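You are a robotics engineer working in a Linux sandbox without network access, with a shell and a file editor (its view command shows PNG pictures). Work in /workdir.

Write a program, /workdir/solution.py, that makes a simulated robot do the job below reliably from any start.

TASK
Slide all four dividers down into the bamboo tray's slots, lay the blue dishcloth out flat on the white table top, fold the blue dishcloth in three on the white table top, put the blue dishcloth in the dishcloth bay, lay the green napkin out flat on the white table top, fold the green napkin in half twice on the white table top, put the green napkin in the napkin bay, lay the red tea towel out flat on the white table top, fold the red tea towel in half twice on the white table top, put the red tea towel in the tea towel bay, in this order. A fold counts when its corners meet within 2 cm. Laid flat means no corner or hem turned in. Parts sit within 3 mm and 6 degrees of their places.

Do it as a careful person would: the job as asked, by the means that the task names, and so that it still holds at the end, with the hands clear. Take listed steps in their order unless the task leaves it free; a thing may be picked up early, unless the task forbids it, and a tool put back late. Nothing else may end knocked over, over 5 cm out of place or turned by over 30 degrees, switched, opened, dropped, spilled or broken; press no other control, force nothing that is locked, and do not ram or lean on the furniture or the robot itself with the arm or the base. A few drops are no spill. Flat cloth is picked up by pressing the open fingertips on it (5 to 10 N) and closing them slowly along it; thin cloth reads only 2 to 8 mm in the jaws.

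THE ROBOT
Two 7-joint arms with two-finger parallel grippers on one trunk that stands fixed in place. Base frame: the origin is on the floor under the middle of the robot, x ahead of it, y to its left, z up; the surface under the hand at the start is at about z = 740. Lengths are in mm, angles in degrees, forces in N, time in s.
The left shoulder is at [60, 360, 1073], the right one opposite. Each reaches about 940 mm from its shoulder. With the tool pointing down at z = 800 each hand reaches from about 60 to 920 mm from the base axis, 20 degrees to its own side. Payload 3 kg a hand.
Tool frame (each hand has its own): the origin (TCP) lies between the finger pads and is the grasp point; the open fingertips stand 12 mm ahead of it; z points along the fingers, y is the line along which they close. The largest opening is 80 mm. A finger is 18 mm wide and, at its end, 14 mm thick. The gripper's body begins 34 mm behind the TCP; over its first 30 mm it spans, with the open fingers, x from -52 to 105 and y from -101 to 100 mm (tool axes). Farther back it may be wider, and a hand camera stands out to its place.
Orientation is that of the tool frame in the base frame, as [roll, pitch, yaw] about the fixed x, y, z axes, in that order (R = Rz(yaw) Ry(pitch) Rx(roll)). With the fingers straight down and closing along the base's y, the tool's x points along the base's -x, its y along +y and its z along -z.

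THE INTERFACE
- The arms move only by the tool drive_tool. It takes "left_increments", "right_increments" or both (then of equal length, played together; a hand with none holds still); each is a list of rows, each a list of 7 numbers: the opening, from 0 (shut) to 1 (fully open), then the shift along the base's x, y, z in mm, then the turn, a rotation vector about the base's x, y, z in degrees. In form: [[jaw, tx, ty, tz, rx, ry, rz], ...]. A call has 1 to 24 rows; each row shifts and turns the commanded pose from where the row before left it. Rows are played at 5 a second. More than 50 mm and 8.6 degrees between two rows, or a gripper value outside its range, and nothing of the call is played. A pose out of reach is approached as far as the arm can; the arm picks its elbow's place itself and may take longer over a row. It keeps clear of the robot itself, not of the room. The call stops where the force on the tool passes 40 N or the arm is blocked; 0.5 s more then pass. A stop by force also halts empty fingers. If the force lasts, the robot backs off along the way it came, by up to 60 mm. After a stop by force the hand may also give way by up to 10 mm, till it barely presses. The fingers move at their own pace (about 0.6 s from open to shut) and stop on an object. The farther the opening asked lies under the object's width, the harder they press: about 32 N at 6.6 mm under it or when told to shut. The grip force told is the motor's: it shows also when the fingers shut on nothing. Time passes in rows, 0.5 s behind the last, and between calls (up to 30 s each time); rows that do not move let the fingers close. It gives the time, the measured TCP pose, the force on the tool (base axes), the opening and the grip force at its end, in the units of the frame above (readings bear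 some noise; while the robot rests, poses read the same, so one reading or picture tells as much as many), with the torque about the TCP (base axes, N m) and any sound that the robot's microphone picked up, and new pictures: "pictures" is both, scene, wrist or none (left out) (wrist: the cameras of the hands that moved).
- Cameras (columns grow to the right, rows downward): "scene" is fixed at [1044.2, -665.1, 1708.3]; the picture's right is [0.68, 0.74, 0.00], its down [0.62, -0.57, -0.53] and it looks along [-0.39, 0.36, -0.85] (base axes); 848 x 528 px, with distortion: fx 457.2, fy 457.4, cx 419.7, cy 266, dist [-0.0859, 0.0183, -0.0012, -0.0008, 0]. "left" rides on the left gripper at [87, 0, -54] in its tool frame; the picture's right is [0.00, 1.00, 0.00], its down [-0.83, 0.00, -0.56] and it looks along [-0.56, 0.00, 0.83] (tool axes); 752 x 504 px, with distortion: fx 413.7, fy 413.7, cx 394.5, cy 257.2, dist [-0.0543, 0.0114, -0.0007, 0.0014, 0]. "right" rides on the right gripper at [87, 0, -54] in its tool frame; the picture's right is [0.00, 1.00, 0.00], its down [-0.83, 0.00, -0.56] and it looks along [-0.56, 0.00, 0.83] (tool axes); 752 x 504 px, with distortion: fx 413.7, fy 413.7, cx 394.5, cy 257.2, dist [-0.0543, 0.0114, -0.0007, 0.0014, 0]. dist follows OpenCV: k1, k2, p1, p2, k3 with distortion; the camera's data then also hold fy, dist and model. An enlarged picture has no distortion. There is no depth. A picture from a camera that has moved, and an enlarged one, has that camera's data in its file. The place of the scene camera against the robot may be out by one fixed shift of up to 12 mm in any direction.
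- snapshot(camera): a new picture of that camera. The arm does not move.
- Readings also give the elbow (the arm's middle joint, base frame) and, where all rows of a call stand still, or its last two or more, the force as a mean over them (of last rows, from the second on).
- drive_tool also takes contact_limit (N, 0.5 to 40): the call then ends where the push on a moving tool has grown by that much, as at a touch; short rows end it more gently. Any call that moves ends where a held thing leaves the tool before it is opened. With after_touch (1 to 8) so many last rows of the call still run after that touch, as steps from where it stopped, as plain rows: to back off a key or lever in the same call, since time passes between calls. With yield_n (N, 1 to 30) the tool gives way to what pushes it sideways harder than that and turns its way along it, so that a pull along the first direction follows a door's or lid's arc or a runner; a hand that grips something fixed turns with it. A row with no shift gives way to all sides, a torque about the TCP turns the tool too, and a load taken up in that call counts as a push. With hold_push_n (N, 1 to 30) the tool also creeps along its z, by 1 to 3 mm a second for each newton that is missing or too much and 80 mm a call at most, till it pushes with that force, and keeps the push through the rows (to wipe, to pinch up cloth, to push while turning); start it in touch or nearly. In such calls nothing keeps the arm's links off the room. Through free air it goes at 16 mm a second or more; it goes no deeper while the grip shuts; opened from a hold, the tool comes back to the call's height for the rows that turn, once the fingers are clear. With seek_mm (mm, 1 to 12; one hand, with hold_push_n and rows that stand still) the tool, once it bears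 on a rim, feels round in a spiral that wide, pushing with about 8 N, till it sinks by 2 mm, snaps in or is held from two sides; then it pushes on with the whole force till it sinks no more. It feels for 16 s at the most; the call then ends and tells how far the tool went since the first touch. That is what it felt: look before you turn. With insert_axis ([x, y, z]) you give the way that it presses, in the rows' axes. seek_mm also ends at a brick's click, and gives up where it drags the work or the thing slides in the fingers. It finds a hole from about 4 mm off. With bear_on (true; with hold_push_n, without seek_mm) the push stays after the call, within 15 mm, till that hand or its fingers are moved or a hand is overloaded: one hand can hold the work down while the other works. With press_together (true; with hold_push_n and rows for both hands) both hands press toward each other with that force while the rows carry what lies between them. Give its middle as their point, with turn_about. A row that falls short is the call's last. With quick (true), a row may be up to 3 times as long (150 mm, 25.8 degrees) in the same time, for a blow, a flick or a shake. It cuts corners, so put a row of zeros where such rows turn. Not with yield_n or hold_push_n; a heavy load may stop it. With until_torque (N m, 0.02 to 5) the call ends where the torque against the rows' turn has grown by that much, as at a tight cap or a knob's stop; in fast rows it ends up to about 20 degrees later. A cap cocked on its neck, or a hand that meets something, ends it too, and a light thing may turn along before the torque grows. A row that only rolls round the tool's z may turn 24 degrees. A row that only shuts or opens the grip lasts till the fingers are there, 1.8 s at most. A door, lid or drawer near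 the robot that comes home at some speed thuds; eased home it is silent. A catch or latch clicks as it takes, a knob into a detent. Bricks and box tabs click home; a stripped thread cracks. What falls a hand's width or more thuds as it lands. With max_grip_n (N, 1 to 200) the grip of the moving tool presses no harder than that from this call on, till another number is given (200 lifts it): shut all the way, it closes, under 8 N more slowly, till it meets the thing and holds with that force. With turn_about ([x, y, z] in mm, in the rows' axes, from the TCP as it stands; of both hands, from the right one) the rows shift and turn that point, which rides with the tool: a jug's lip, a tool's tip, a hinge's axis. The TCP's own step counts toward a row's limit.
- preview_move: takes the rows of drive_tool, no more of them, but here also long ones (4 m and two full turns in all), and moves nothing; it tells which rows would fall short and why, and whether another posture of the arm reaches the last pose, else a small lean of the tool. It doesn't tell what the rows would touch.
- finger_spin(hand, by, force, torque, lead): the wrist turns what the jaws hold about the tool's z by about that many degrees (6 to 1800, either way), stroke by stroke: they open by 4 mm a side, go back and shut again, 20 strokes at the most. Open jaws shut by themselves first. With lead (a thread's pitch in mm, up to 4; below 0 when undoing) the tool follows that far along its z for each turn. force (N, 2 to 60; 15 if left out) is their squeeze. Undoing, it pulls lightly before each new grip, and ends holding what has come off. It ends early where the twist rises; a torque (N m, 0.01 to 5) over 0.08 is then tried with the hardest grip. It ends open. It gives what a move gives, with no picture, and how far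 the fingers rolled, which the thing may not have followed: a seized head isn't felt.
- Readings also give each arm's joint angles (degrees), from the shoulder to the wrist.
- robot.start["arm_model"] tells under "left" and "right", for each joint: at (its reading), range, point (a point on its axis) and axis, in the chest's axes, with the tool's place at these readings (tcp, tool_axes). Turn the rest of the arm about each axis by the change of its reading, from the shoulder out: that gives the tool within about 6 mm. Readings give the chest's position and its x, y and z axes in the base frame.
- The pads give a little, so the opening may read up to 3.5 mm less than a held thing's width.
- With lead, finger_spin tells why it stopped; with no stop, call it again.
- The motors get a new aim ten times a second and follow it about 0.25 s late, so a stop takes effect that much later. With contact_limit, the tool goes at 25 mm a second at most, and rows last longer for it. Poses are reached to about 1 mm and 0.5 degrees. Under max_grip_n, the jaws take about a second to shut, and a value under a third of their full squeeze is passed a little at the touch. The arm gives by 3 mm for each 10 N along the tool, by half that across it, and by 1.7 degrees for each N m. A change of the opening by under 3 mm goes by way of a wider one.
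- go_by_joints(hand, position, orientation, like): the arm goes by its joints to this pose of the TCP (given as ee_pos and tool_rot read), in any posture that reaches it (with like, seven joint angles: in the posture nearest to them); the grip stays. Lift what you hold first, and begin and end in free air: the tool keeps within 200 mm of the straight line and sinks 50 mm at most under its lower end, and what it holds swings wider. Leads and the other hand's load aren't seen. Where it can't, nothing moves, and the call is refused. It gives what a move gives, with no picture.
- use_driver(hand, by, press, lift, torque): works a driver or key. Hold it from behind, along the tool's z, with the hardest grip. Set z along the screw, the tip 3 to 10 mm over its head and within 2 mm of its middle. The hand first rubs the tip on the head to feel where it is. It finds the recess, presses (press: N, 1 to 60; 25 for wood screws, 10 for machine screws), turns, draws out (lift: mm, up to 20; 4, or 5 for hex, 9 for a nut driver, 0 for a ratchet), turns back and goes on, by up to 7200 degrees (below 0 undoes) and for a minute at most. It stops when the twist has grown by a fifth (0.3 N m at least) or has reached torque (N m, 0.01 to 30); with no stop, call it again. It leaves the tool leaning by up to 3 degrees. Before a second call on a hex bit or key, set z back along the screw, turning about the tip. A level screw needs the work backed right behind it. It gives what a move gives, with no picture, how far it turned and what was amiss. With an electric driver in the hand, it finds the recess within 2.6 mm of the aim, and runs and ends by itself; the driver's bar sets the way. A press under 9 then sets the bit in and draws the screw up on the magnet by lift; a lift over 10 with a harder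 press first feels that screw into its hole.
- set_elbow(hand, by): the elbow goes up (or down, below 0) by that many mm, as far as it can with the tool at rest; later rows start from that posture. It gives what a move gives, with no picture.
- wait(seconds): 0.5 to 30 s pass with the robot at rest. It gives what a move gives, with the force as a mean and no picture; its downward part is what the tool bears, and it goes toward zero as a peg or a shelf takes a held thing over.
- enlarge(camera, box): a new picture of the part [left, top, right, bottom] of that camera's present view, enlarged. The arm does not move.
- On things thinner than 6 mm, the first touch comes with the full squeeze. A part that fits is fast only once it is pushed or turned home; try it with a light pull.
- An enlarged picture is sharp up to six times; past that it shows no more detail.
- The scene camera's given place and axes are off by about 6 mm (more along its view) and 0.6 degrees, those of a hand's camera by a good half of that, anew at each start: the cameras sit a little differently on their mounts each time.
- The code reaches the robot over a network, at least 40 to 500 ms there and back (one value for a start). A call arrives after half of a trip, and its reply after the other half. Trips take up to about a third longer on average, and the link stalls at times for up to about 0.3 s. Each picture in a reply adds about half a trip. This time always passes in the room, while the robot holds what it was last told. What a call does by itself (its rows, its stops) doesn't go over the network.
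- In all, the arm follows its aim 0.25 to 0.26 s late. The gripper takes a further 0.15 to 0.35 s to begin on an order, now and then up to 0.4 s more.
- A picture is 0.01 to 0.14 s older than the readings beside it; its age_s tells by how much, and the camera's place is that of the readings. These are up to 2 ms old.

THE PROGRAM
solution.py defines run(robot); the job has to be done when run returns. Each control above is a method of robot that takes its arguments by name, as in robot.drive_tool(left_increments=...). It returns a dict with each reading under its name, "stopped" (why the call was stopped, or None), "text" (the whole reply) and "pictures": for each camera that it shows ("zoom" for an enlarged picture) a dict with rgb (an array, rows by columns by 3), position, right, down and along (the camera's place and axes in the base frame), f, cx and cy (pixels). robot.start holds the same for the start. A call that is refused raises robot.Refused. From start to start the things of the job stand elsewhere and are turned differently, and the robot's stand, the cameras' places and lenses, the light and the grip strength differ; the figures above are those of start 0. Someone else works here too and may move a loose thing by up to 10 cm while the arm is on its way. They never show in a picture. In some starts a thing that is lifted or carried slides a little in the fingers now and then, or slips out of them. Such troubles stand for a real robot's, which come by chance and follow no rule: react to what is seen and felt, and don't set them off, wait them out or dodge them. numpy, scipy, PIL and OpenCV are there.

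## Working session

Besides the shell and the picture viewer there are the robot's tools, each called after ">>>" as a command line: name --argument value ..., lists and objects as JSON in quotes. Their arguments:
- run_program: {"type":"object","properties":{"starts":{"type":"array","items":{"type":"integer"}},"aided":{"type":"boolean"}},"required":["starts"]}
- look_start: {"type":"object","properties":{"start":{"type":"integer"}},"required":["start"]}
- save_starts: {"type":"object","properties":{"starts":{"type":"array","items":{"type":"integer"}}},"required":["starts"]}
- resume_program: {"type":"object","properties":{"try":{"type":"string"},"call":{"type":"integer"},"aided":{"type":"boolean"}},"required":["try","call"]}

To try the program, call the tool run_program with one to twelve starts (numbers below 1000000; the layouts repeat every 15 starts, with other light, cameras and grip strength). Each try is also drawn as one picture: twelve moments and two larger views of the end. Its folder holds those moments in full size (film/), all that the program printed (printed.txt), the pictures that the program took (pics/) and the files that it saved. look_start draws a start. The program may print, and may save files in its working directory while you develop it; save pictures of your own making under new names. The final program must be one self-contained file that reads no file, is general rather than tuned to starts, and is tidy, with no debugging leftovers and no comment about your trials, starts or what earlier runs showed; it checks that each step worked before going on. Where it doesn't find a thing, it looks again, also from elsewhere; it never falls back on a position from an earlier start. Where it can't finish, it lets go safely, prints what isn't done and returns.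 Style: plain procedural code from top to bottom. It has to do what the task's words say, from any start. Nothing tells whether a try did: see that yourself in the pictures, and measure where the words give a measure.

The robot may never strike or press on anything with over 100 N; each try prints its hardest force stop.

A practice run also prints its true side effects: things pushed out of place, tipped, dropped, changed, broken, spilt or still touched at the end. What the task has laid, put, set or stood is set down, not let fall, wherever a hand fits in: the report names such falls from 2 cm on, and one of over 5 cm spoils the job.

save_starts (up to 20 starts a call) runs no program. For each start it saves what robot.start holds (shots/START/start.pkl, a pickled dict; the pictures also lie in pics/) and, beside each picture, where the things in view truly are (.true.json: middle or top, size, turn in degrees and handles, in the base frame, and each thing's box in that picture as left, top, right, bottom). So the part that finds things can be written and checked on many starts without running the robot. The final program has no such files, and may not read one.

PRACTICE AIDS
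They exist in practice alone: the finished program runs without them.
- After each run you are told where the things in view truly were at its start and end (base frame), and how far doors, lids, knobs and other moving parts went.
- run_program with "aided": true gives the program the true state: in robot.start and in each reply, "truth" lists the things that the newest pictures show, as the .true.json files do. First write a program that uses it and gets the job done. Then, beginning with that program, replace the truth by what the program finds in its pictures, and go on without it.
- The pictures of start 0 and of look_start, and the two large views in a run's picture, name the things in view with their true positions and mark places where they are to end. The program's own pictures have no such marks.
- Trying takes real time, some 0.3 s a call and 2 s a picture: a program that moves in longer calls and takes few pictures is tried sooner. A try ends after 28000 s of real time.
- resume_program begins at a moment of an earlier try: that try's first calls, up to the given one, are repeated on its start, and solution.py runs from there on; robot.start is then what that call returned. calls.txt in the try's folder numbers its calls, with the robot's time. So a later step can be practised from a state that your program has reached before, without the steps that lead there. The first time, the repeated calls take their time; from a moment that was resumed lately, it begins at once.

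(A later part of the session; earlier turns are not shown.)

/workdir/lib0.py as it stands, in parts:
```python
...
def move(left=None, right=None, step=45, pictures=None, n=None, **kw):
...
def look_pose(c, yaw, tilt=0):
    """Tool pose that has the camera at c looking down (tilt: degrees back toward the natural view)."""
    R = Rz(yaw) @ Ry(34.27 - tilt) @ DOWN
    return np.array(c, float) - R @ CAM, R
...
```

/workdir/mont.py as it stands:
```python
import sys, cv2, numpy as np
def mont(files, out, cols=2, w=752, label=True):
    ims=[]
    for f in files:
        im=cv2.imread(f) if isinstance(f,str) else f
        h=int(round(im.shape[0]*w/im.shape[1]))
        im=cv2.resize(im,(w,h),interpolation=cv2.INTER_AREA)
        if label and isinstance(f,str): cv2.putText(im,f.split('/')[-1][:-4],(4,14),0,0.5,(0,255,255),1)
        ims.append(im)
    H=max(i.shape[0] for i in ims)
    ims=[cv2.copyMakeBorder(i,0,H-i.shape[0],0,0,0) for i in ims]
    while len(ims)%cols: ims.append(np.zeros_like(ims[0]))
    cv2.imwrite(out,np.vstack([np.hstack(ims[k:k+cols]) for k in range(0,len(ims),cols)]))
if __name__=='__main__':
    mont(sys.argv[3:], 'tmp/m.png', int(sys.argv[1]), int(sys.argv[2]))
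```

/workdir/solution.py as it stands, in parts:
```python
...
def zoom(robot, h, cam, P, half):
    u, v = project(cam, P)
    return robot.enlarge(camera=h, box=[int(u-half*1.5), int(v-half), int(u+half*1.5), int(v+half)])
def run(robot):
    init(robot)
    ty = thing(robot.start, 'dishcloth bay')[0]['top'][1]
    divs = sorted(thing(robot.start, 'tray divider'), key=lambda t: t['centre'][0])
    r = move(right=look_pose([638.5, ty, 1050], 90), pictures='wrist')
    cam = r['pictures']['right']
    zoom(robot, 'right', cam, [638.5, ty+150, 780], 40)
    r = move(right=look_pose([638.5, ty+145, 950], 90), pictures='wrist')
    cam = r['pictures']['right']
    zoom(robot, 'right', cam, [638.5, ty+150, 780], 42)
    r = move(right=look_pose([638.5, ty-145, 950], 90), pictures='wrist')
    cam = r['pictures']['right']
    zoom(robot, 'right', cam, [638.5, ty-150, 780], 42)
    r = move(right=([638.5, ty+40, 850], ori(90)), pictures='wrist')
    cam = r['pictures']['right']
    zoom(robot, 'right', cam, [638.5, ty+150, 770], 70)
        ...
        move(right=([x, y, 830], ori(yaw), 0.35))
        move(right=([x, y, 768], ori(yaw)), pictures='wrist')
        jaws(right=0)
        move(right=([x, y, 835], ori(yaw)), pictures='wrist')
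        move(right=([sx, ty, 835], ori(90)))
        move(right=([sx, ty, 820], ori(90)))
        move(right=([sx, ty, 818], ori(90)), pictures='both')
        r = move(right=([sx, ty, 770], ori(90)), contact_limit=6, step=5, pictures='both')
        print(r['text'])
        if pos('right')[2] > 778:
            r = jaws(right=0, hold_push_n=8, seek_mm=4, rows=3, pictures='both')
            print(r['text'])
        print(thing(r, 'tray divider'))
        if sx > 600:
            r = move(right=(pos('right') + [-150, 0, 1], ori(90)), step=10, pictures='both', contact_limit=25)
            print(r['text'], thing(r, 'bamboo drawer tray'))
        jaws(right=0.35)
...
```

>>> run_program --starts '[0,5]' --aided true

```text
start 0: the program crashed; ended at 4 s after 2 calls; force stops 0; side effects: none; picture: runs/003_start0/film.png
truly, at the start (base frame, mm): tray divider middle [514.0, -163.0, 760.0], turned -85.0 degrees; tray divider middle [582.0, -229.0, 760.0], turned -83.0 degrees; tray divider middle [654.0, -225.0, 760.0], turned -91.0 degrees; tray divider middle [829.0, -235.0, 760.0], turned 128.0 degrees; blue dishcloth middle [560.0, 104.0, 755.0]; white table top top [820.0, -200.0, 740.0], turned -90.0 degrees; dishcloth bay top [575.0, -555.0, 745.0], turned -90.0 degrees; green napkin middle [815.0, 99.0, 756.0]; napkin bay top [725.0, -555.0, 745.0], turned -90.0 degrees; red tea towel middle [696.0, 326.0, 766.0]; tea towel bay top [902.0, -555.0, 745.0], turned -90.0 degrees
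truly, at the end (base frame, mm): tray divider middle [514.0, -163.0, 760.0], turned -85.0 degrees; tray divider middle [582.0, -229.0, 760.0], turned -83.0 degrees; tray divider middle [654.0, -225.0, 760.0], turned -91.0 degrees; tray divider middle [829.0, -235.0, 760.0], turned 128.0 degrees; blue dishcloth middle [560.0, 104.0, 755.0]; white table top top [820.0, -200.0, 740.0], turned -90.0 degrees; dishcloth bay top [575.0, -555.0, 745.0], turned -90.0 degrees; green napkin middle [815.0, 99.0, 756.0]; napkin bay top [725.0, -555.0, 745.0], turned -90.0 degrees; red tea towel middle [696.0, 326.0, 766.0]; tea towel bay top [902.0, -555.0, 745.0], turned -90.0 degrees; bamboo drawer tray middle [752.0, -555.0, 763.0], turned -90.0 degrees
[   5.0 real,    3.2 sim] move stop=None l p=[653.6, 192.6, 1005.9] f=[-0.8, -0.1, -0.1] w=80.0 | r p=[638.8, -512.5, 956.2] f=[-0.1, -0.1, -0.1] w=80.2
Traceback (most recent call last):
  File "solution.py", line 13, in run
    zoom(robot, 'right', cam, [638.5, ty+150, 780], 40)
    ~~~~^^^^^^^^^^^^^^^^^^^^^^^^^^^^^^^^^^^^^^^^^^^^^^^
  File "solution.py", line 6, in zoom
    return robot.enlarge(camera=h, box=[int(u-half*1.5), int(v-half), int(u+half*1.5), int(v+half)])
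           ~~~~~~~~~~~~~^^^^^^^^^^^^^^^^^^^^^^^^^^^^^^^^^^^^^^^^^^^^^^^^^^^^^^^^^^^^^^^^^^^^^^^^^^^^
Refused: 523 is not a number from 0 to 504

start 5: the program crashed; ended at 4 s after 2 calls; force stops 0; side effects: none; picture: runs/003_start5/film.png
truly, at the start (base frame, mm): tray divider middle [511.0, -106.0, 760.0], turned -91.0 degrees; tray divider middle [818.0, -99.0, 760.0], turned 80.0 degrees; tray divider middle [674.0, -126.0, 760.0], turned -80.0 degrees; tray divider middle [758.0, -97.0, 760.0], turned -88.0 degrees; blue dishcloth middle [561.0, 207.0, 754.0]; white table top top [820.0, -100.0, 740.0], turned -90.0 degrees; dishcloth bay top [575.0, -455.0, 745.0], turned -90.0 degrees; green napkin middle [839.0, 221.0, 756.0]; napkin bay top [725.0, -455.0, 745.0], turned -90.0 degrees; red tea towel middle [704.0, 440.0, 760.0]; tea towel bay top [902.0, -455.0, 745.0], turned -90.0 degrees; bamboo drawer tray middle [752.0, -455.0, 763.0], turned -90.0 degrees
truly, at the end (base frame, mm): tray divider middle [511.0, -106.0, 760.0], turned -91.0 degrees; tray divider middle [818.0, -99.0, 760.0], turned 80.0 degrees; tray divider middle [674.0, -126.0, 760.0], turned -80.0 degrees; tray divider middle [758.0, -97.0, 760.0], turned -88.0 degrees; blue dishcloth middle [561.0, 207.0, 754.0]; white table top top [820.0, -100.0, 740.0], turned -90.0 degrees; dishcloth bay top [575.0, -455.0, 745.0], turned -90.0 degrees; green napkin middle [839.0, 221.0, 756.0]; napkin bay top [725.0, -455.0, 745.0], turned -90.0 degrees; red tea towel middle [704.0, 440.0, 760.0]; tea towel bay top [902.0, -455.0, 745.0], turned -90.0 degrees; bamboo drawer tray middle [752.0, -455.0, 763.0], turned -90.0 degrees
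[   4.9 real,    3.1 sim] move stop=None l p=[478.7, 204.3, 1031.1] f=[-1.1, -0.1, 0.4] w=80.2 | r p=[637.2, -414.9, 956.0] f=[0.3, 0.8, -0.1] w=79.9
Traceback (most recent call last):
  File "solution.py", line 13, in run
    zoom(robot, 'right', cam, [638.5, ty+150, 780], 40)
    ~~~~^^^^^^^^^^^^^^^^^^^^^^^^^^^^^^^^^^^^^^^^^^^^^^^
  File "solution.py", line 6, in zoom
    return robot.enlarge(camera=h, box=[int(u-half*1.5), int(v-half), int(u+half*1.5), int(v+half)])
           ~~~~~~~~~~~~~^^^^^^^^^^^^^^^^^^^^^^^^^^^^^^^^^^^^^^^^^^^^^^^^^^^^^^^^^^^^^^^^^^^^^^^^^^^^
Refused: 526 is not a number from 0 to 504
```

```bash
cd /workdir; python3 - <<'EOF'
s=open('solution.py').read()
s=s.replace("""    return robot.enlarge(""","""    H, W = cam['rgb'].shape[:2]
    u = np.clip(u, half*1.5, W-half*1.5); v = np.clip(v, half, H-half)
    return robot.enlarge(""")
s=s.replace("""    r = move(right=look_pose([638.5, ty, 1050], 90), pictures='wrist')
    cam = r['pictures']['right']
    zoom(robot, 'right', cam, [638.5, ty+150, 780], 40)
""","""    r = move(right=look_pose([638.5, ty+40, 1150], 90), pictures='wrist')
""")
s=s.replace("print(r['text'])","print(r['text'].split('chest axes')[1])")
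open('solution.py','w').write(s)
EOF
```

```text
(no output)
```

>>> run_program --starts '[0,5]' --aided true

```text
start 0: the program ran to its end; ended at 73 s after 29 calls; force stops 0; side effects: wl tray was pushed out of place; picture: runs/004_start0/film.png
truly, at the start (base frame, mm): tray divider middle [514.0, -163.0, 760.0], turned -85.0 degrees; tray divider middle [582.0, -229.0, 760.0], turned -83.0 degrees; tray divider middle [654.0, -225.0, 760.0], turned -91.0 degrees; tray divider middle [829.0, -235.0, 760.0], turned 128.0 degrees; blue dishcloth middle [560.0, 104.0, 755.0]; white table top top [820.0, -200.0, 740.0], turned -90.0 degrees; dishcloth bay top [575.0, -555.0, 745.0], turned -90.0 degrees; green napkin middle [815.0, 99.0, 756.0]; napkin bay top [725.0, -555.0, 745.0], turned -90.0 degrees; red tea towel middle [696.0, 326.0, 766.0]; tea towel bay top [902.0, -555.0, 745.0], turned -90.0 degrees
truly, at the end (base frame, mm): tray divider middle [363.0, -503.0, 790.0], turned -90.0 degrees; tray divider middle [489.0, -555.0, 765.0], turned -90.0 degrees; tray divider middle [654.0, -225.0, 760.0], turned -91.0 degrees; tray divider middle [829.0, -235.0, 760.0], turned 128.0 degrees; blue dishcloth middle [560.0, 104.0, 755.0]; white table top top [820.0, -200.0, 740.0], turned -90.0 degrees; dishcloth bay top [425.0, -554.0, 745.0], turned -90.0 degrees; green napkin middle [815.0, 99.0, 756.0]; napkin bay top [575.0, -554.0, 745.0], turned -90.0 degrees; red tea towel middle [696.0, 326.0, 766.0]; tea towel bay top [752.0, -554.0, 745.0], turned -90.0 degrees; bamboo drawer tray middle [602.0, -554.0, 763.0], turned -90.0 degrees
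p=[638.4, -555.1, 817.2] f=[0.2, 0.0, -0.5] w=11.7
[ 135.4 real,   62.8 sim] move stop=stopped in row 10 (right hand): the force on the tool changed by as much as was asked; the commanded pose now lies on the row's line, as far along as the tool got l p=[653.9, 192.4, 1005.9] f=[0.1, -0.2, -0.9] w=80.0 | r p=[638.5, -555.7, 772.5] f=[0.8, 0.2, -0.8] w=11.7
: [[1.0, 0.0, 0.0], [0.0, 1.0, 0.0], [0.0, 0.0, 1.0]]
stopped in row 10 (right hand): the force on the tool changed by as much as was asked; the commanded pose now lies on the row's line, as far along as the tool got
[{'name': 'tray divider', 'centre': [512.0, -504.0, 790.0], 'size': [299.0, 12.0, 41.0], 'yaw': -90.0, 'tilt': 10, 'foot_top_z': [745.0, 835.0]}, {'name': 'tray divider', 'centre': [639.0, -555.0, 766.0], 'size': [299.0, 12.0, 41.0], 'yaw': -90.0, 'tilt': 0, 'foot_top_z': [745.0, 786.0]}, {'name': 'tray divider', 'centre': [654.0, -225.0, 760.0], 'size': [299.0, 12.0, 41.0], 'yaw': -91.0, 'tilt': 0, 'foot_top_z': [740.0, 781.0]}, {'name': 'tray divider', 'centre': [829.0, -235.0, 760.0], 'size': [299.0, 12.0, 41.0], 'yaw': 128.0, 'tilt': 0, 'foot_top_z': [740.0, 781.0]}]
[ 156.3 real,   70.0 sim] move stop=None l p=[653.9, 192.3, 1005.9] f=[-0.3, -0.2, -0.7] w=80.0 | r p=[488.8, -555.0, 775.1] f=[3.6, 0.2, -1.7] w=11.7
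time: 70.0
left_ee_pos: [653.9, 192.3, 1005.9]
left_tool_rot: [180.0, 0.0, 180.0]
left_force: [-0.3, -0.2, -0.7]
left_torque: [0.0, -0.06, -0.01]
left_grip_width: 80.0
left_finger_force: 0.0
left_joint angles: [11.6, 15.4, 4.5, 108.1, -1.4, 56.6, 16.7]
left_elbow: [217.7, 317.7, 1355.4]
right_ee_pos: [488.8, -555.0, 775.1]
right_tool_rot: [-179.9, 0.1, -89.9]
right_force: [3.6, 0.2, -1.7]
right_torque: [-0.21, -0.03, 0.02]
right_grip_width: 11.7
right_finger_force: 31.5
right_joint angles: [-39.3, 24.1, 11.9, 140.7, -16.9, 16.3, -102.3]
right_elbow: [228.7, -474.5, 1328.0]
right joints allow a turn about the tool's z of: [280.0, -140.0]
chest position: [0.0, -0.0, 1073.0]
chest axes: [[1.0, 0.0, 0.0], [0.0, 1.0, 0.0], [0.0, 0.0, 1.0]] [{'name': 'bamboo drawer tray', 'centre': [602.0, -554.0, 763.0], 'size': [316.0, 504.0, 46.0], 'yaw': -90.0, 'tilt': 0, 'foot_top_z': [740.0, 786.0]}]
[ 159.5 real,   71.8 sim] jaws stop=None l p=[653.9, 192.4, 1005.9] f=[0.4, 0.2, 0.6] w=80.0 | r p=[488.2, -555.4, 774.8] f=[-0.4, -0.1, 1.0] w=27.6
[ 161.3 real,   73.1 sim] move stop=None l p=[653.6, 192.5, 1006.0] f=[-0.4, 0.2, -0.2] w=80.0 | r p=[487.6, -555.8, 845.3] f=[0.0, 0.5, 1.0] w=27.6

start 5: the program ran to its end; ended at 95 s after 30 calls; force stops 0; side effects: wl tray was pushed out of place; picture: runs/004_start5/film.png
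truly, at the start (base frame, mm): tray divider middle [511.0, -106.0, 760.0], turned -91.0 degrees; tray divider middle [818.0, -99.0, 760.0], turned 80.0 degrees; tray divider middle [674.0, -126.0, 760.0], turned -80.0 degrees; tray divider middle [758.0, -97.0, 760.0], turned -88.0 degrees; blue dishcloth middle [561.0, 207.0, 754.0]; white table top top [820.0, -100.0, 740.0], turned -90.0 degrees; dishcloth bay top [575.0, -455.0, 745.0], turned -90.0 degrees; green napkin middle [839.0, 221.0, 756.0]; napkin bay top [725.0, -455.0, 745.0], turned -90.0 degrees; red tea towel middle [704.0, 440.0, 760.0]; tea towel bay top [902.0, -455.0, 745.0], turned -90.0 degrees; bamboo drawer tray middle [752.0, -455.0, 763.0], turned -90.0 degrees
truly, at the end (base frame, mm): tray divider middle [451.0, -438.0, 786.0], turned -97.0 degrees; tray divider middle [818.0, -99.0, 760.0], turned 80.0 degrees; tray divider middle [491.0, -457.0, 787.0], turned -90.0 degrees; tray divider middle [758.0, -97.0, 760.0], turned -88.0 degrees; blue dishcloth middle [561.0, 207.0, 754.0]; white table top top [820.0, -100.0, 740.0], turned -90.0 degrees; dishcloth bay top [515.0, -439.0, 745.0], turned -98.0 degrees; green napkin middle [839.0, 221.0, 756.0]; napkin bay top [664.0, -460.0, 745.0], turned -98.0 degrees; red tea towel middle [704.0, 440.0, 760.0]; tea towel bay top [838.0, -485.0, 745.0], turned -98.0 degrees; bamboo drawer tray middle [690.0, -464.0, 763.0], turned -98.0 degrees
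long as the tool got l p=[478.9, 204.1, 1031.0] f=[0.4, -0.2, 0.4] w=80.2 | r p=[640.1, -455.1, 795.1] f=[0.9, -1.1, -0.3] w=11.8
: [[1.0, 0.0, 0.0], [0.0, 1.0, 0.0001], [0.0, -0.0001, 1.0]]
stopped in row 7 (right hand): the force on the tool changed by as much as was asked; the commanded pose now lies on the row's line, as far along as the tool got
[ 186.2 real,   83.6 sim] jaws stop=None l p=[478.7, 204.3, 1031.0] f=[0.1, 0.0, -0.1] w=80.2 | r p=[640.7, -453.8, 794.3] f=[-2.0, 1.7, 8.5] w=11.8
: [[1.0, 0.0, 0.0002], [0.0, 1.0, -0.0002], [-0.0002, 0.0002, 1.0]]
[{'name': 'tray divider', 'centre': [516.0, -450.0, 786.0], 'size': [299.0, 12.0, 41.0], 'yaw': -90.0, 'tilt': 8, 'foot_top_z': [745.0, 828.0]}, {'name': 'tray divider', 'centre': [818.0, -99.0, 760.0], 'size': [299.0, 12.0, 41.0], 'yaw': 80.0, 'tilt': 0, 'foot_top_z': [740.0, 781.0]}, {'name': 'tray divider', 'centre': [641.0, -456.0, 786.0], 'size': [299.0, 12.0, 41.0], 'yaw': -89.0, 'tilt': 8, 'foot_top_z': [745.0, 828.0]}, {'name': 'tray divider', 'centre': [758.0, -97.0, 760.0], 'size': [299.0, 12.0, 41.0], 'yaw': -88.0, 'tilt': 0, 'foot_top_z': [740.0, 781.0]}]
[ 205.5 real,   90.9 sim] move stop=None l p=[478.9, 204.3, 1030.9] f=[0.2, -0.9, -0.3] w=80.2 | r p=[491.1, -454.4, 794.9] f=[1.2, -0.1, 7.7] w=11.7
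time: 90.9
left_ee_pos: [478.9, 204.3, 1030.9]
left_tool_rot: [180.0, 0.0, 180.0]
left_force: [0.2, -0.9, -0.3]
left_torque: [-0.02, 0.01, 0.01]
left_grip_width: 80.2
left_finger_force: 0.1
left_joint angles: [13.1, -14.6, 7.2, 140.9, 2.2, 53.6, 18.7]
left_elbow: [56.8, 352.5, 1398.3]
right_ee_pos: [491.1, -454.4, 794.9]
right_tool_rot: [-179.9, -0.1, -90.2]
right_force: [1.2, -0.1, 7.7]
right_torque: [-0.28, -0.02, -0.1]
right_grip_width: 11.7
right_finger_force: 35.7
right_joint angles: [-29.4, 18.0, 14.0, 147.1, -16.0, 15.8, -90.5]
right_elbow: [221.6, -429.8, 1349.2]
right joints allow a turn about the tool's z of: [270.0, -150.0]
chest position: [-0.2, 0.1, 1073.2]
chest axes: [[1.0, 0.0, 0.0001], [0.0, 1.0, -0.0001], [-0.0001, 0.0001, 1.0]] [{'name': 'bamboo drawer tray', 'centre': [690.0, -464.0, 763.0], 'size': [316.0, 504.0, 46.0], 'yaw': -98.0, 'tilt': 0, 'foot_top_z': [740.0, 786.0]}]
[ 209.6 real,   93.2 sim] jaws stop=None l p=[478.9, 204.2, 1031.0] f=[0.4, -0.4, 0.0] w=80.2 | r p=[490.6, -453.8, 794.8] f=[-0.4, 0.2, 0.3] w=27.7
[ 211.1 real,   94.4 sim] move stop=None l p=[479.1, 203.9, 1030.9] f=[0.1, 0.1, 0.4] w=80.2 | r p=[489.1, -453.9, 861.0] f=[-0.5, 0.3, 0.6] w=27.7
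```

```bash
cd /workdir; ls runs; cut -c1-330 runs/004_start0/printed.txt | sed 's/l p=.*| //'; tail -3 runs/004_start5/printed.txt | cut -c1-100
```

```text
002_start0
003_start0
003_start5
004_start0
004_start5
[   5.6 real,    3.1 sim] move stop=None r p=[638.9, -473.7, 1056.9] f=[-0.1, -0.3, -0.3] w=80.2
[   9.8 real,    5.3 sim] move stop=None r p=[637.5, -369.0, 856.0] f=[1.2, 0.8, 0.9] w=80.2
[  17.2 real,    8.1 sim] move stop=None r p=[638.3, -659.3, 857.9] f=[0.6, -0.3, 1.2] w=80.2
[  23.7 real,   10.7 sim] move stop=None r p=[639.0, -515.0, 850.1] f=[0.5, -0.1, -0.6] w=80.2
[  29.6 real,   13.9 sim] move stop=None r p=[513.6, -162.5, 829.6] f=[0.9, 0.0, 0.3] w=28.0
[  33.1 real,   15.3 sim] move stop=None r p=[513.7, -162.7, 767.6] f=[-0.1, -1.3, -0.5] w=28.0
[  35.6 real,   17.1 sim] jaws stop=None r p=[513.8, -162.7, 767.7] f=[-0.4, -0.5, 0.2] w=11.5
[  41.5 real,   19.1 sim] move stop=None r p=[515.2, -163.3, 834.9] f=[0.5, 0.3, -1.6] w=11.5
[  46.6 real,   22.6 sim] move stop=None r p=[511.2, -553.3, 834.5] f=[-0.5, -0.1, 0.9] w=11.6
[  49.9 real,   24.3 sim] move stop=None r p=[510.7, -555.5, 819.9] f=[0.4, 0.0, 0.6] w=11.5
[  53.8 real,   25.3 sim] move stop=None r p=[511.3, -555.8, 817.8] f=[-0.9, -0.7, 1.1] w=11.6
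[  59.0 real,   27.4 sim] move stop=stopped in row 4 (right hand): the force on the tool changed by as much as was asked; the commanded pose now lies on the row's line, as far along as the tool got r p=[512.0, -555.5, 808.3] f=[-1.0, 0.0, 1.0] w=11.5
: [[1.0, 0.0, 0.0], [0.0, 1.0, 0.0], [0.0, 0.0, 1.0]]
stopped in row 4 (right hand): the force on the tool changed by as much as was asked; the commanded pose now lies on the row's line, as far along as the tool got
[  92.9 real,   44.9 sim] jaws stop=None r p=[512.3, -554.0, 807.8] f=[-1.2, -0.9, 9.7] w=11.5
: [[1.0, 0.0, 0.0002], [0.0, 1.0, -0.0002], [-0.0002, 0.0002, 1.0]]
[{'name': 'tray divider', 'centre': [512.0, -503.0, 790.0], 'size': [299.0, 12.0, 41.0], 'yaw': -90.0, 'tilt': 10, 'foot_top_z': [745.0, 835.0]}, {'name': 'tray divider', 'centre': [582.0, -229.0, 760.0], 'size': [299.0, 12.0, 41.0], 'yaw': -83.0, 'tilt': 0, 'foot_top_z': [740.0, 781.0]}, {'name': 'tray divider', 'centre': [654.
[  96.4 real,   47.1 sim] jaws stop=None r p=[512.2, -553.9, 807.8] f=[0.2, 0.1, 0.1] w=28.4
[  98.7 real,   48.4 sim] move stop=None r p=[511.7, -553.9, 874.0] f=[0.4, 0.9, 1.1] w=28.4
[ 101.5 real,   50.9 sim] move stop=None r p=[581.3, -228.3, 830.7] f=[0.2, -0.5, -0.1] w=28.4
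[ 106.0 real,   52.0 sim] move stop=None r p=[582.5, -229.1, 767.9] f=[-0.3, -0.7, 0.2] w=28.4
[ 107.9 real,   53.6 sim] jaws stop=None r p=[582.1, -229.4, 767.5] f=[0.4, -0.5, 0.6] w=11.7
[ 112.3 real,   54.8 sim] move stop=None r p=[582.2, -228.1, 835.0] f=[0.0, 0.0, -0.7] w=11.7
[ 117.6 real,   57.4 sim] move stop=None r p=[639.2, -556.4, 834.7] f=[0.5, 0.2, -1.2] w=11.7
[ 120.5 real,   58.4 sim] move stop=None r p=[638.0, -554.3, 820.8] f=[-0.4, -0.3, -1.4] w=11.7
[ 125.2 real,   59.4 sim] move stop=None r p=[638.4, -555.1, 817.2] f=[0.2, 0.0, -0.5] w=11.7
[ 135.4 real,   62.8 sim] move stop=stopped in row 10 (right hand): the force on the tool changed by as much as was asked; the commanded pose now lies on the row's line, as far along as the tool got r p=[638.5, -555.7, 772.5] f=[0.8, 0.2, -0.8] w=11.7
: [[1.0, 0.0, 0.0], [0.0, 1.0, 0.0], [0.0, 0.0, 1.0]]
stopped in row 10 (right hand): the force on the tool changed by as much as was asked; the commanded pose now lies on the row's line, as far along as the tool got
[{'name': 'tray divider', 'centre': [512.0, -504.0, 790.0], 'size': [299.0, 12.0, 41.0], 'yaw': -90.0, 'tilt': 10, 'foot_top_z': [745.0, 835.0]}, {'name': 'tray divider', 'centre': [639.0, -555.0, 766.0], 'size': [299.0, 12.0, 41.0], 'yaw': -90.0, 'tilt': 0, 'foot_top_z': [745.0, 786.0]}, {'name': 'tray divider', 'centre': [654.
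[ 156.3 real,   70.0 sim] move stop=None r p=[488.8, -555.0, 775.1] f=[3.6, 0.2, -1.7] w=11.7
time: 70.0
left_ee_pos: [653.9, 192.3, 1005.9]
left_tool_rot: [180.0, 0.0, 180.0]
left_force: [-0.3, -0.2, -0.7]
left_torque: [0.0, -0.06, -0.01]
left_grip_width: 80.0
left_finger_force: 0.0
left_joint angles: [11.6, 15.4, 4.5, 108.1, -1.4, 56.6, 16.7]
left_elbow: [217.7, 317.7, 1355.4]
right_ee_pos: [488.8, -555.0, 775.1]
right_tool_rot: [-179.9, 0.1, -89.9]
right_force: [3.6, 0.2, -1.7]
right_torque: [-0.21, -0.03, 0.02]
right_grip_width: 11.7
right_finger_force: 31.5
right_joint angles: [-39.3, 24.1, 11.9, 140.7, -16.9, 16.3, -102.3]
right_elbow: [228.7, -474.5, 1328.0]
right joints allow a turn about the tool's z of: [280.0, -140.0]
chest position: [0.0, -0.0, 1073.0]
chest axes: [[1.0, 0.0, 0.0], [0.0, 1.0, 0.0], [0.0, 0.0, 1.0]] [{'name': 'bamboo drawer tray', 'centre': [602.0, -554.0, 763.0], 'size': [316.0, 504.0, 46.0], 'yaw': -90.0, 'tilt': 0, 'foot_top_z': [740.0, 786.0]}]
[ 159.5 real,   71.8 sim] jaws stop=None r p=[488.2, -555.4, 774.8] f=[-0.4, -0.1, 1.0] w=27.6
[ 161.3 real,   73.1 sim] move stop=None r p=[487.6, -555.8, 845.3] f=[0.0, 0.5, 1.0] w=27.6
chest axes: [[1.0, 0.0, 0.0001], [0.0, 1.0, -0.0001], [-0.0001, 0.0001, 1.0]] [{'name': 'bamboo draw
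[ 209.6 real,   93.2 sim] jaws stop=None l p=[478.9, 204.2, 1031.0] f=[0.4, -0.4, 0.0] w=80.2 | r p=
[ 211.1 real,   94.4 sim] move stop=None l p=[479.1, 203.9, 1030.9] f=[0.1, 0.1, 0.4] w=80.2 | r p=[
```

```bash
cd /workdir; P=runs/004_start0/pics; ls $P | grep png | tr '\n' ' '; python3 mont.py 2 752 $P/001_right.png $P/002_right.png $P/003_zoom.png $P/005_zoom.png $P/007_zoom.png $P/014_right.png
```

```text
000_left.png 000_right.png 000_scene.png 001_right.png 002_right.png 004_zoom.png 005_right.png 006_zoom.png 007_right.png 009_zoom.png 011_right.png 014_right.png 018_right.png 018_scene.png 019_right.png 019_scene.png 020_right.png 020_scene.png 025_right.png 027_right.png 031_right.png 031_scene.png 032_right.png 032_scene.png 033_right.png 033_scene.png [ WARN:0@0.080] global loadsave.cpp:275 findDecoder imread_('runs/004_start0/pics/003_zoom.png'): can't open/read file: check file path/integrity
Traceback (most recent call last):
  File "/workdir/mont.py", line 15, in <module>
    mont(sys.argv[3:], 'tmp/m.png', int(sys.argv[1]), int(sys.argv[2]))
    ~~~~^^^^^^^^^^^^^^^^^^^^^^^^^^^^^^^^^^^^^^^^^^^^^^^^^^^^^^^^^^^^^^^
  File "/workdir/mont.py", line 6, in mont
    h=int(round(im.shape[0]*w/im.shape[1]))
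                ^^^^^^^^
AttributeError: 'NoneType' object has no attribute 'shape'
```

View /workdir/tmp/m.png

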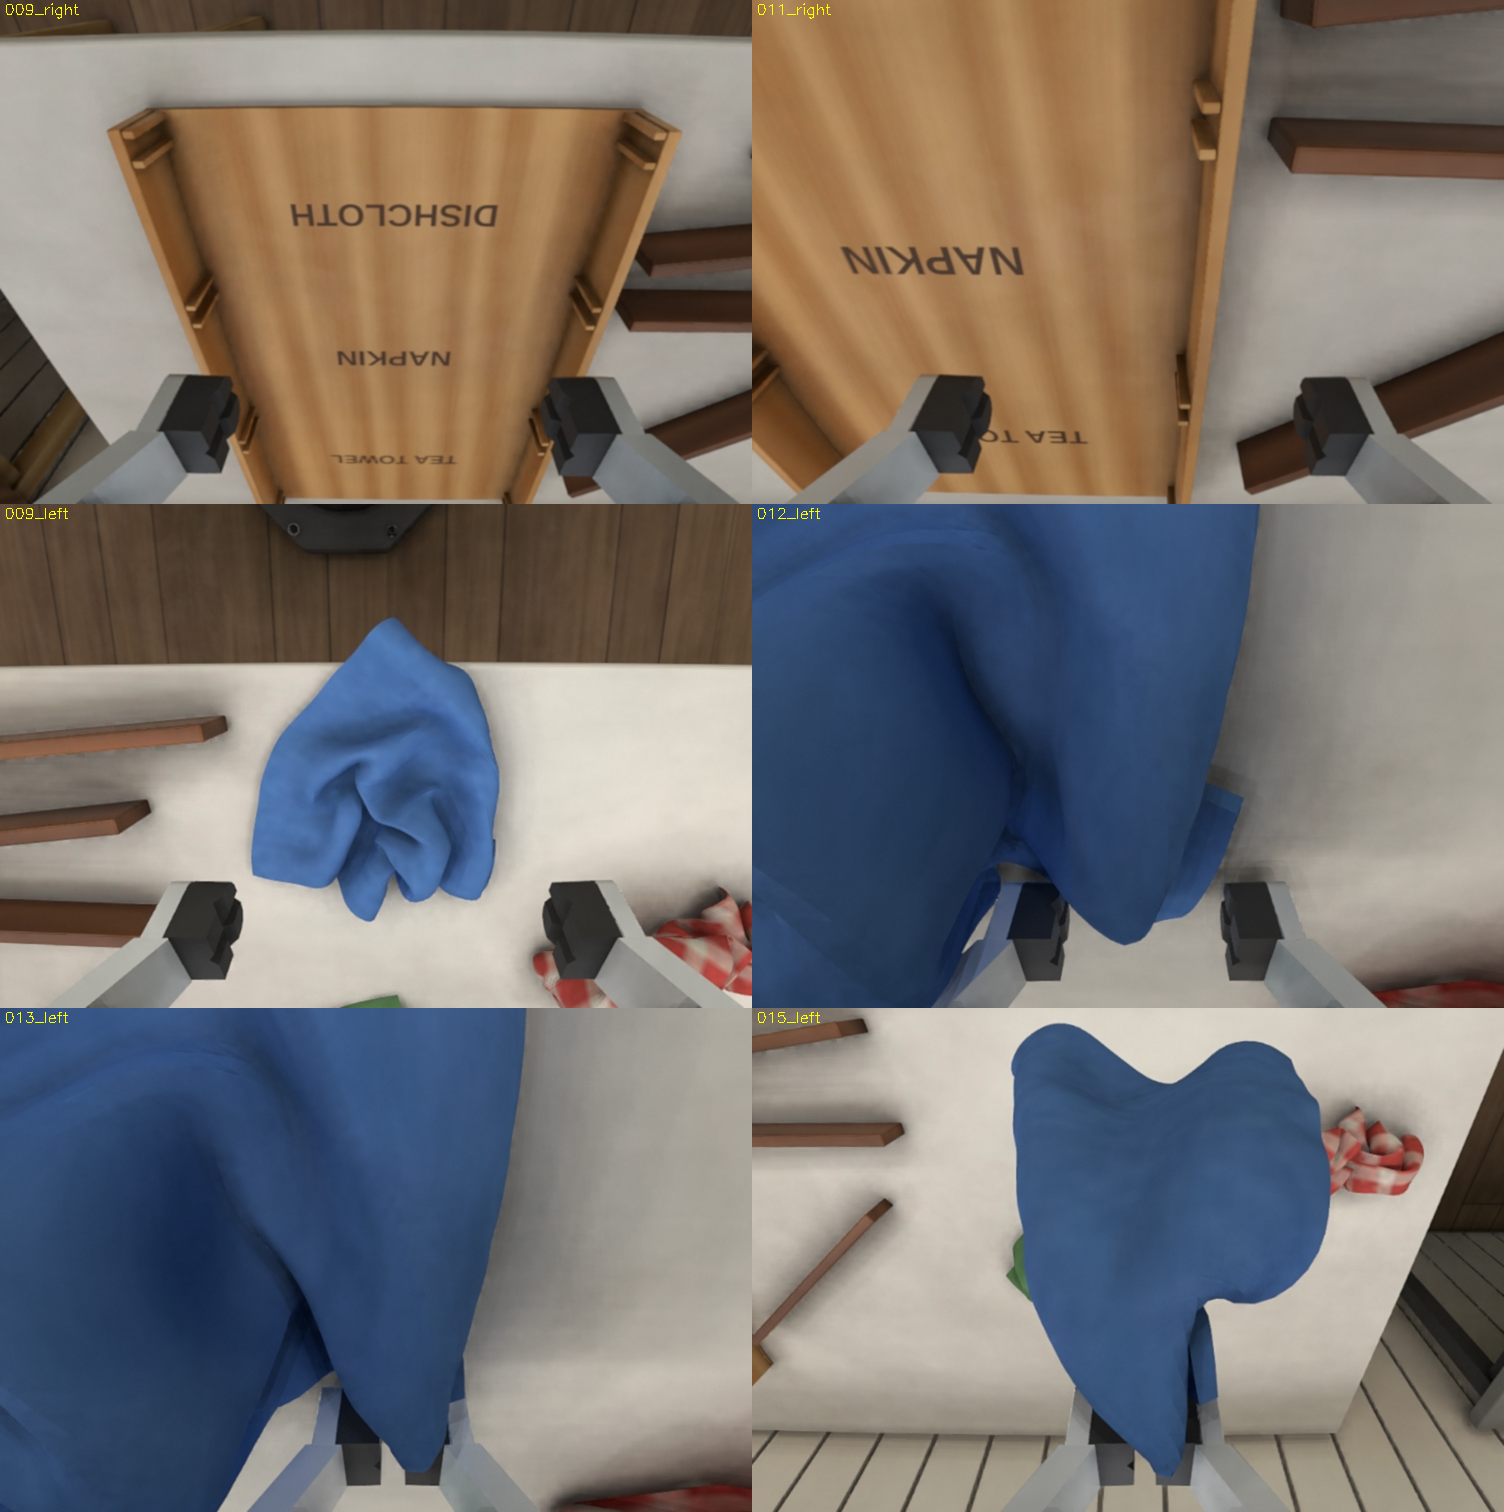

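```bash
cd /workdir; P=runs/004_start0/pics; rm tmp/m.png; python3 mont.py 2 640 $P/001_right.png $P/004_zoom.png $P/006_zoom.png $P/009_zoom.png $P/014_right.png $P/018_right.png
```

```text
(no output)
```

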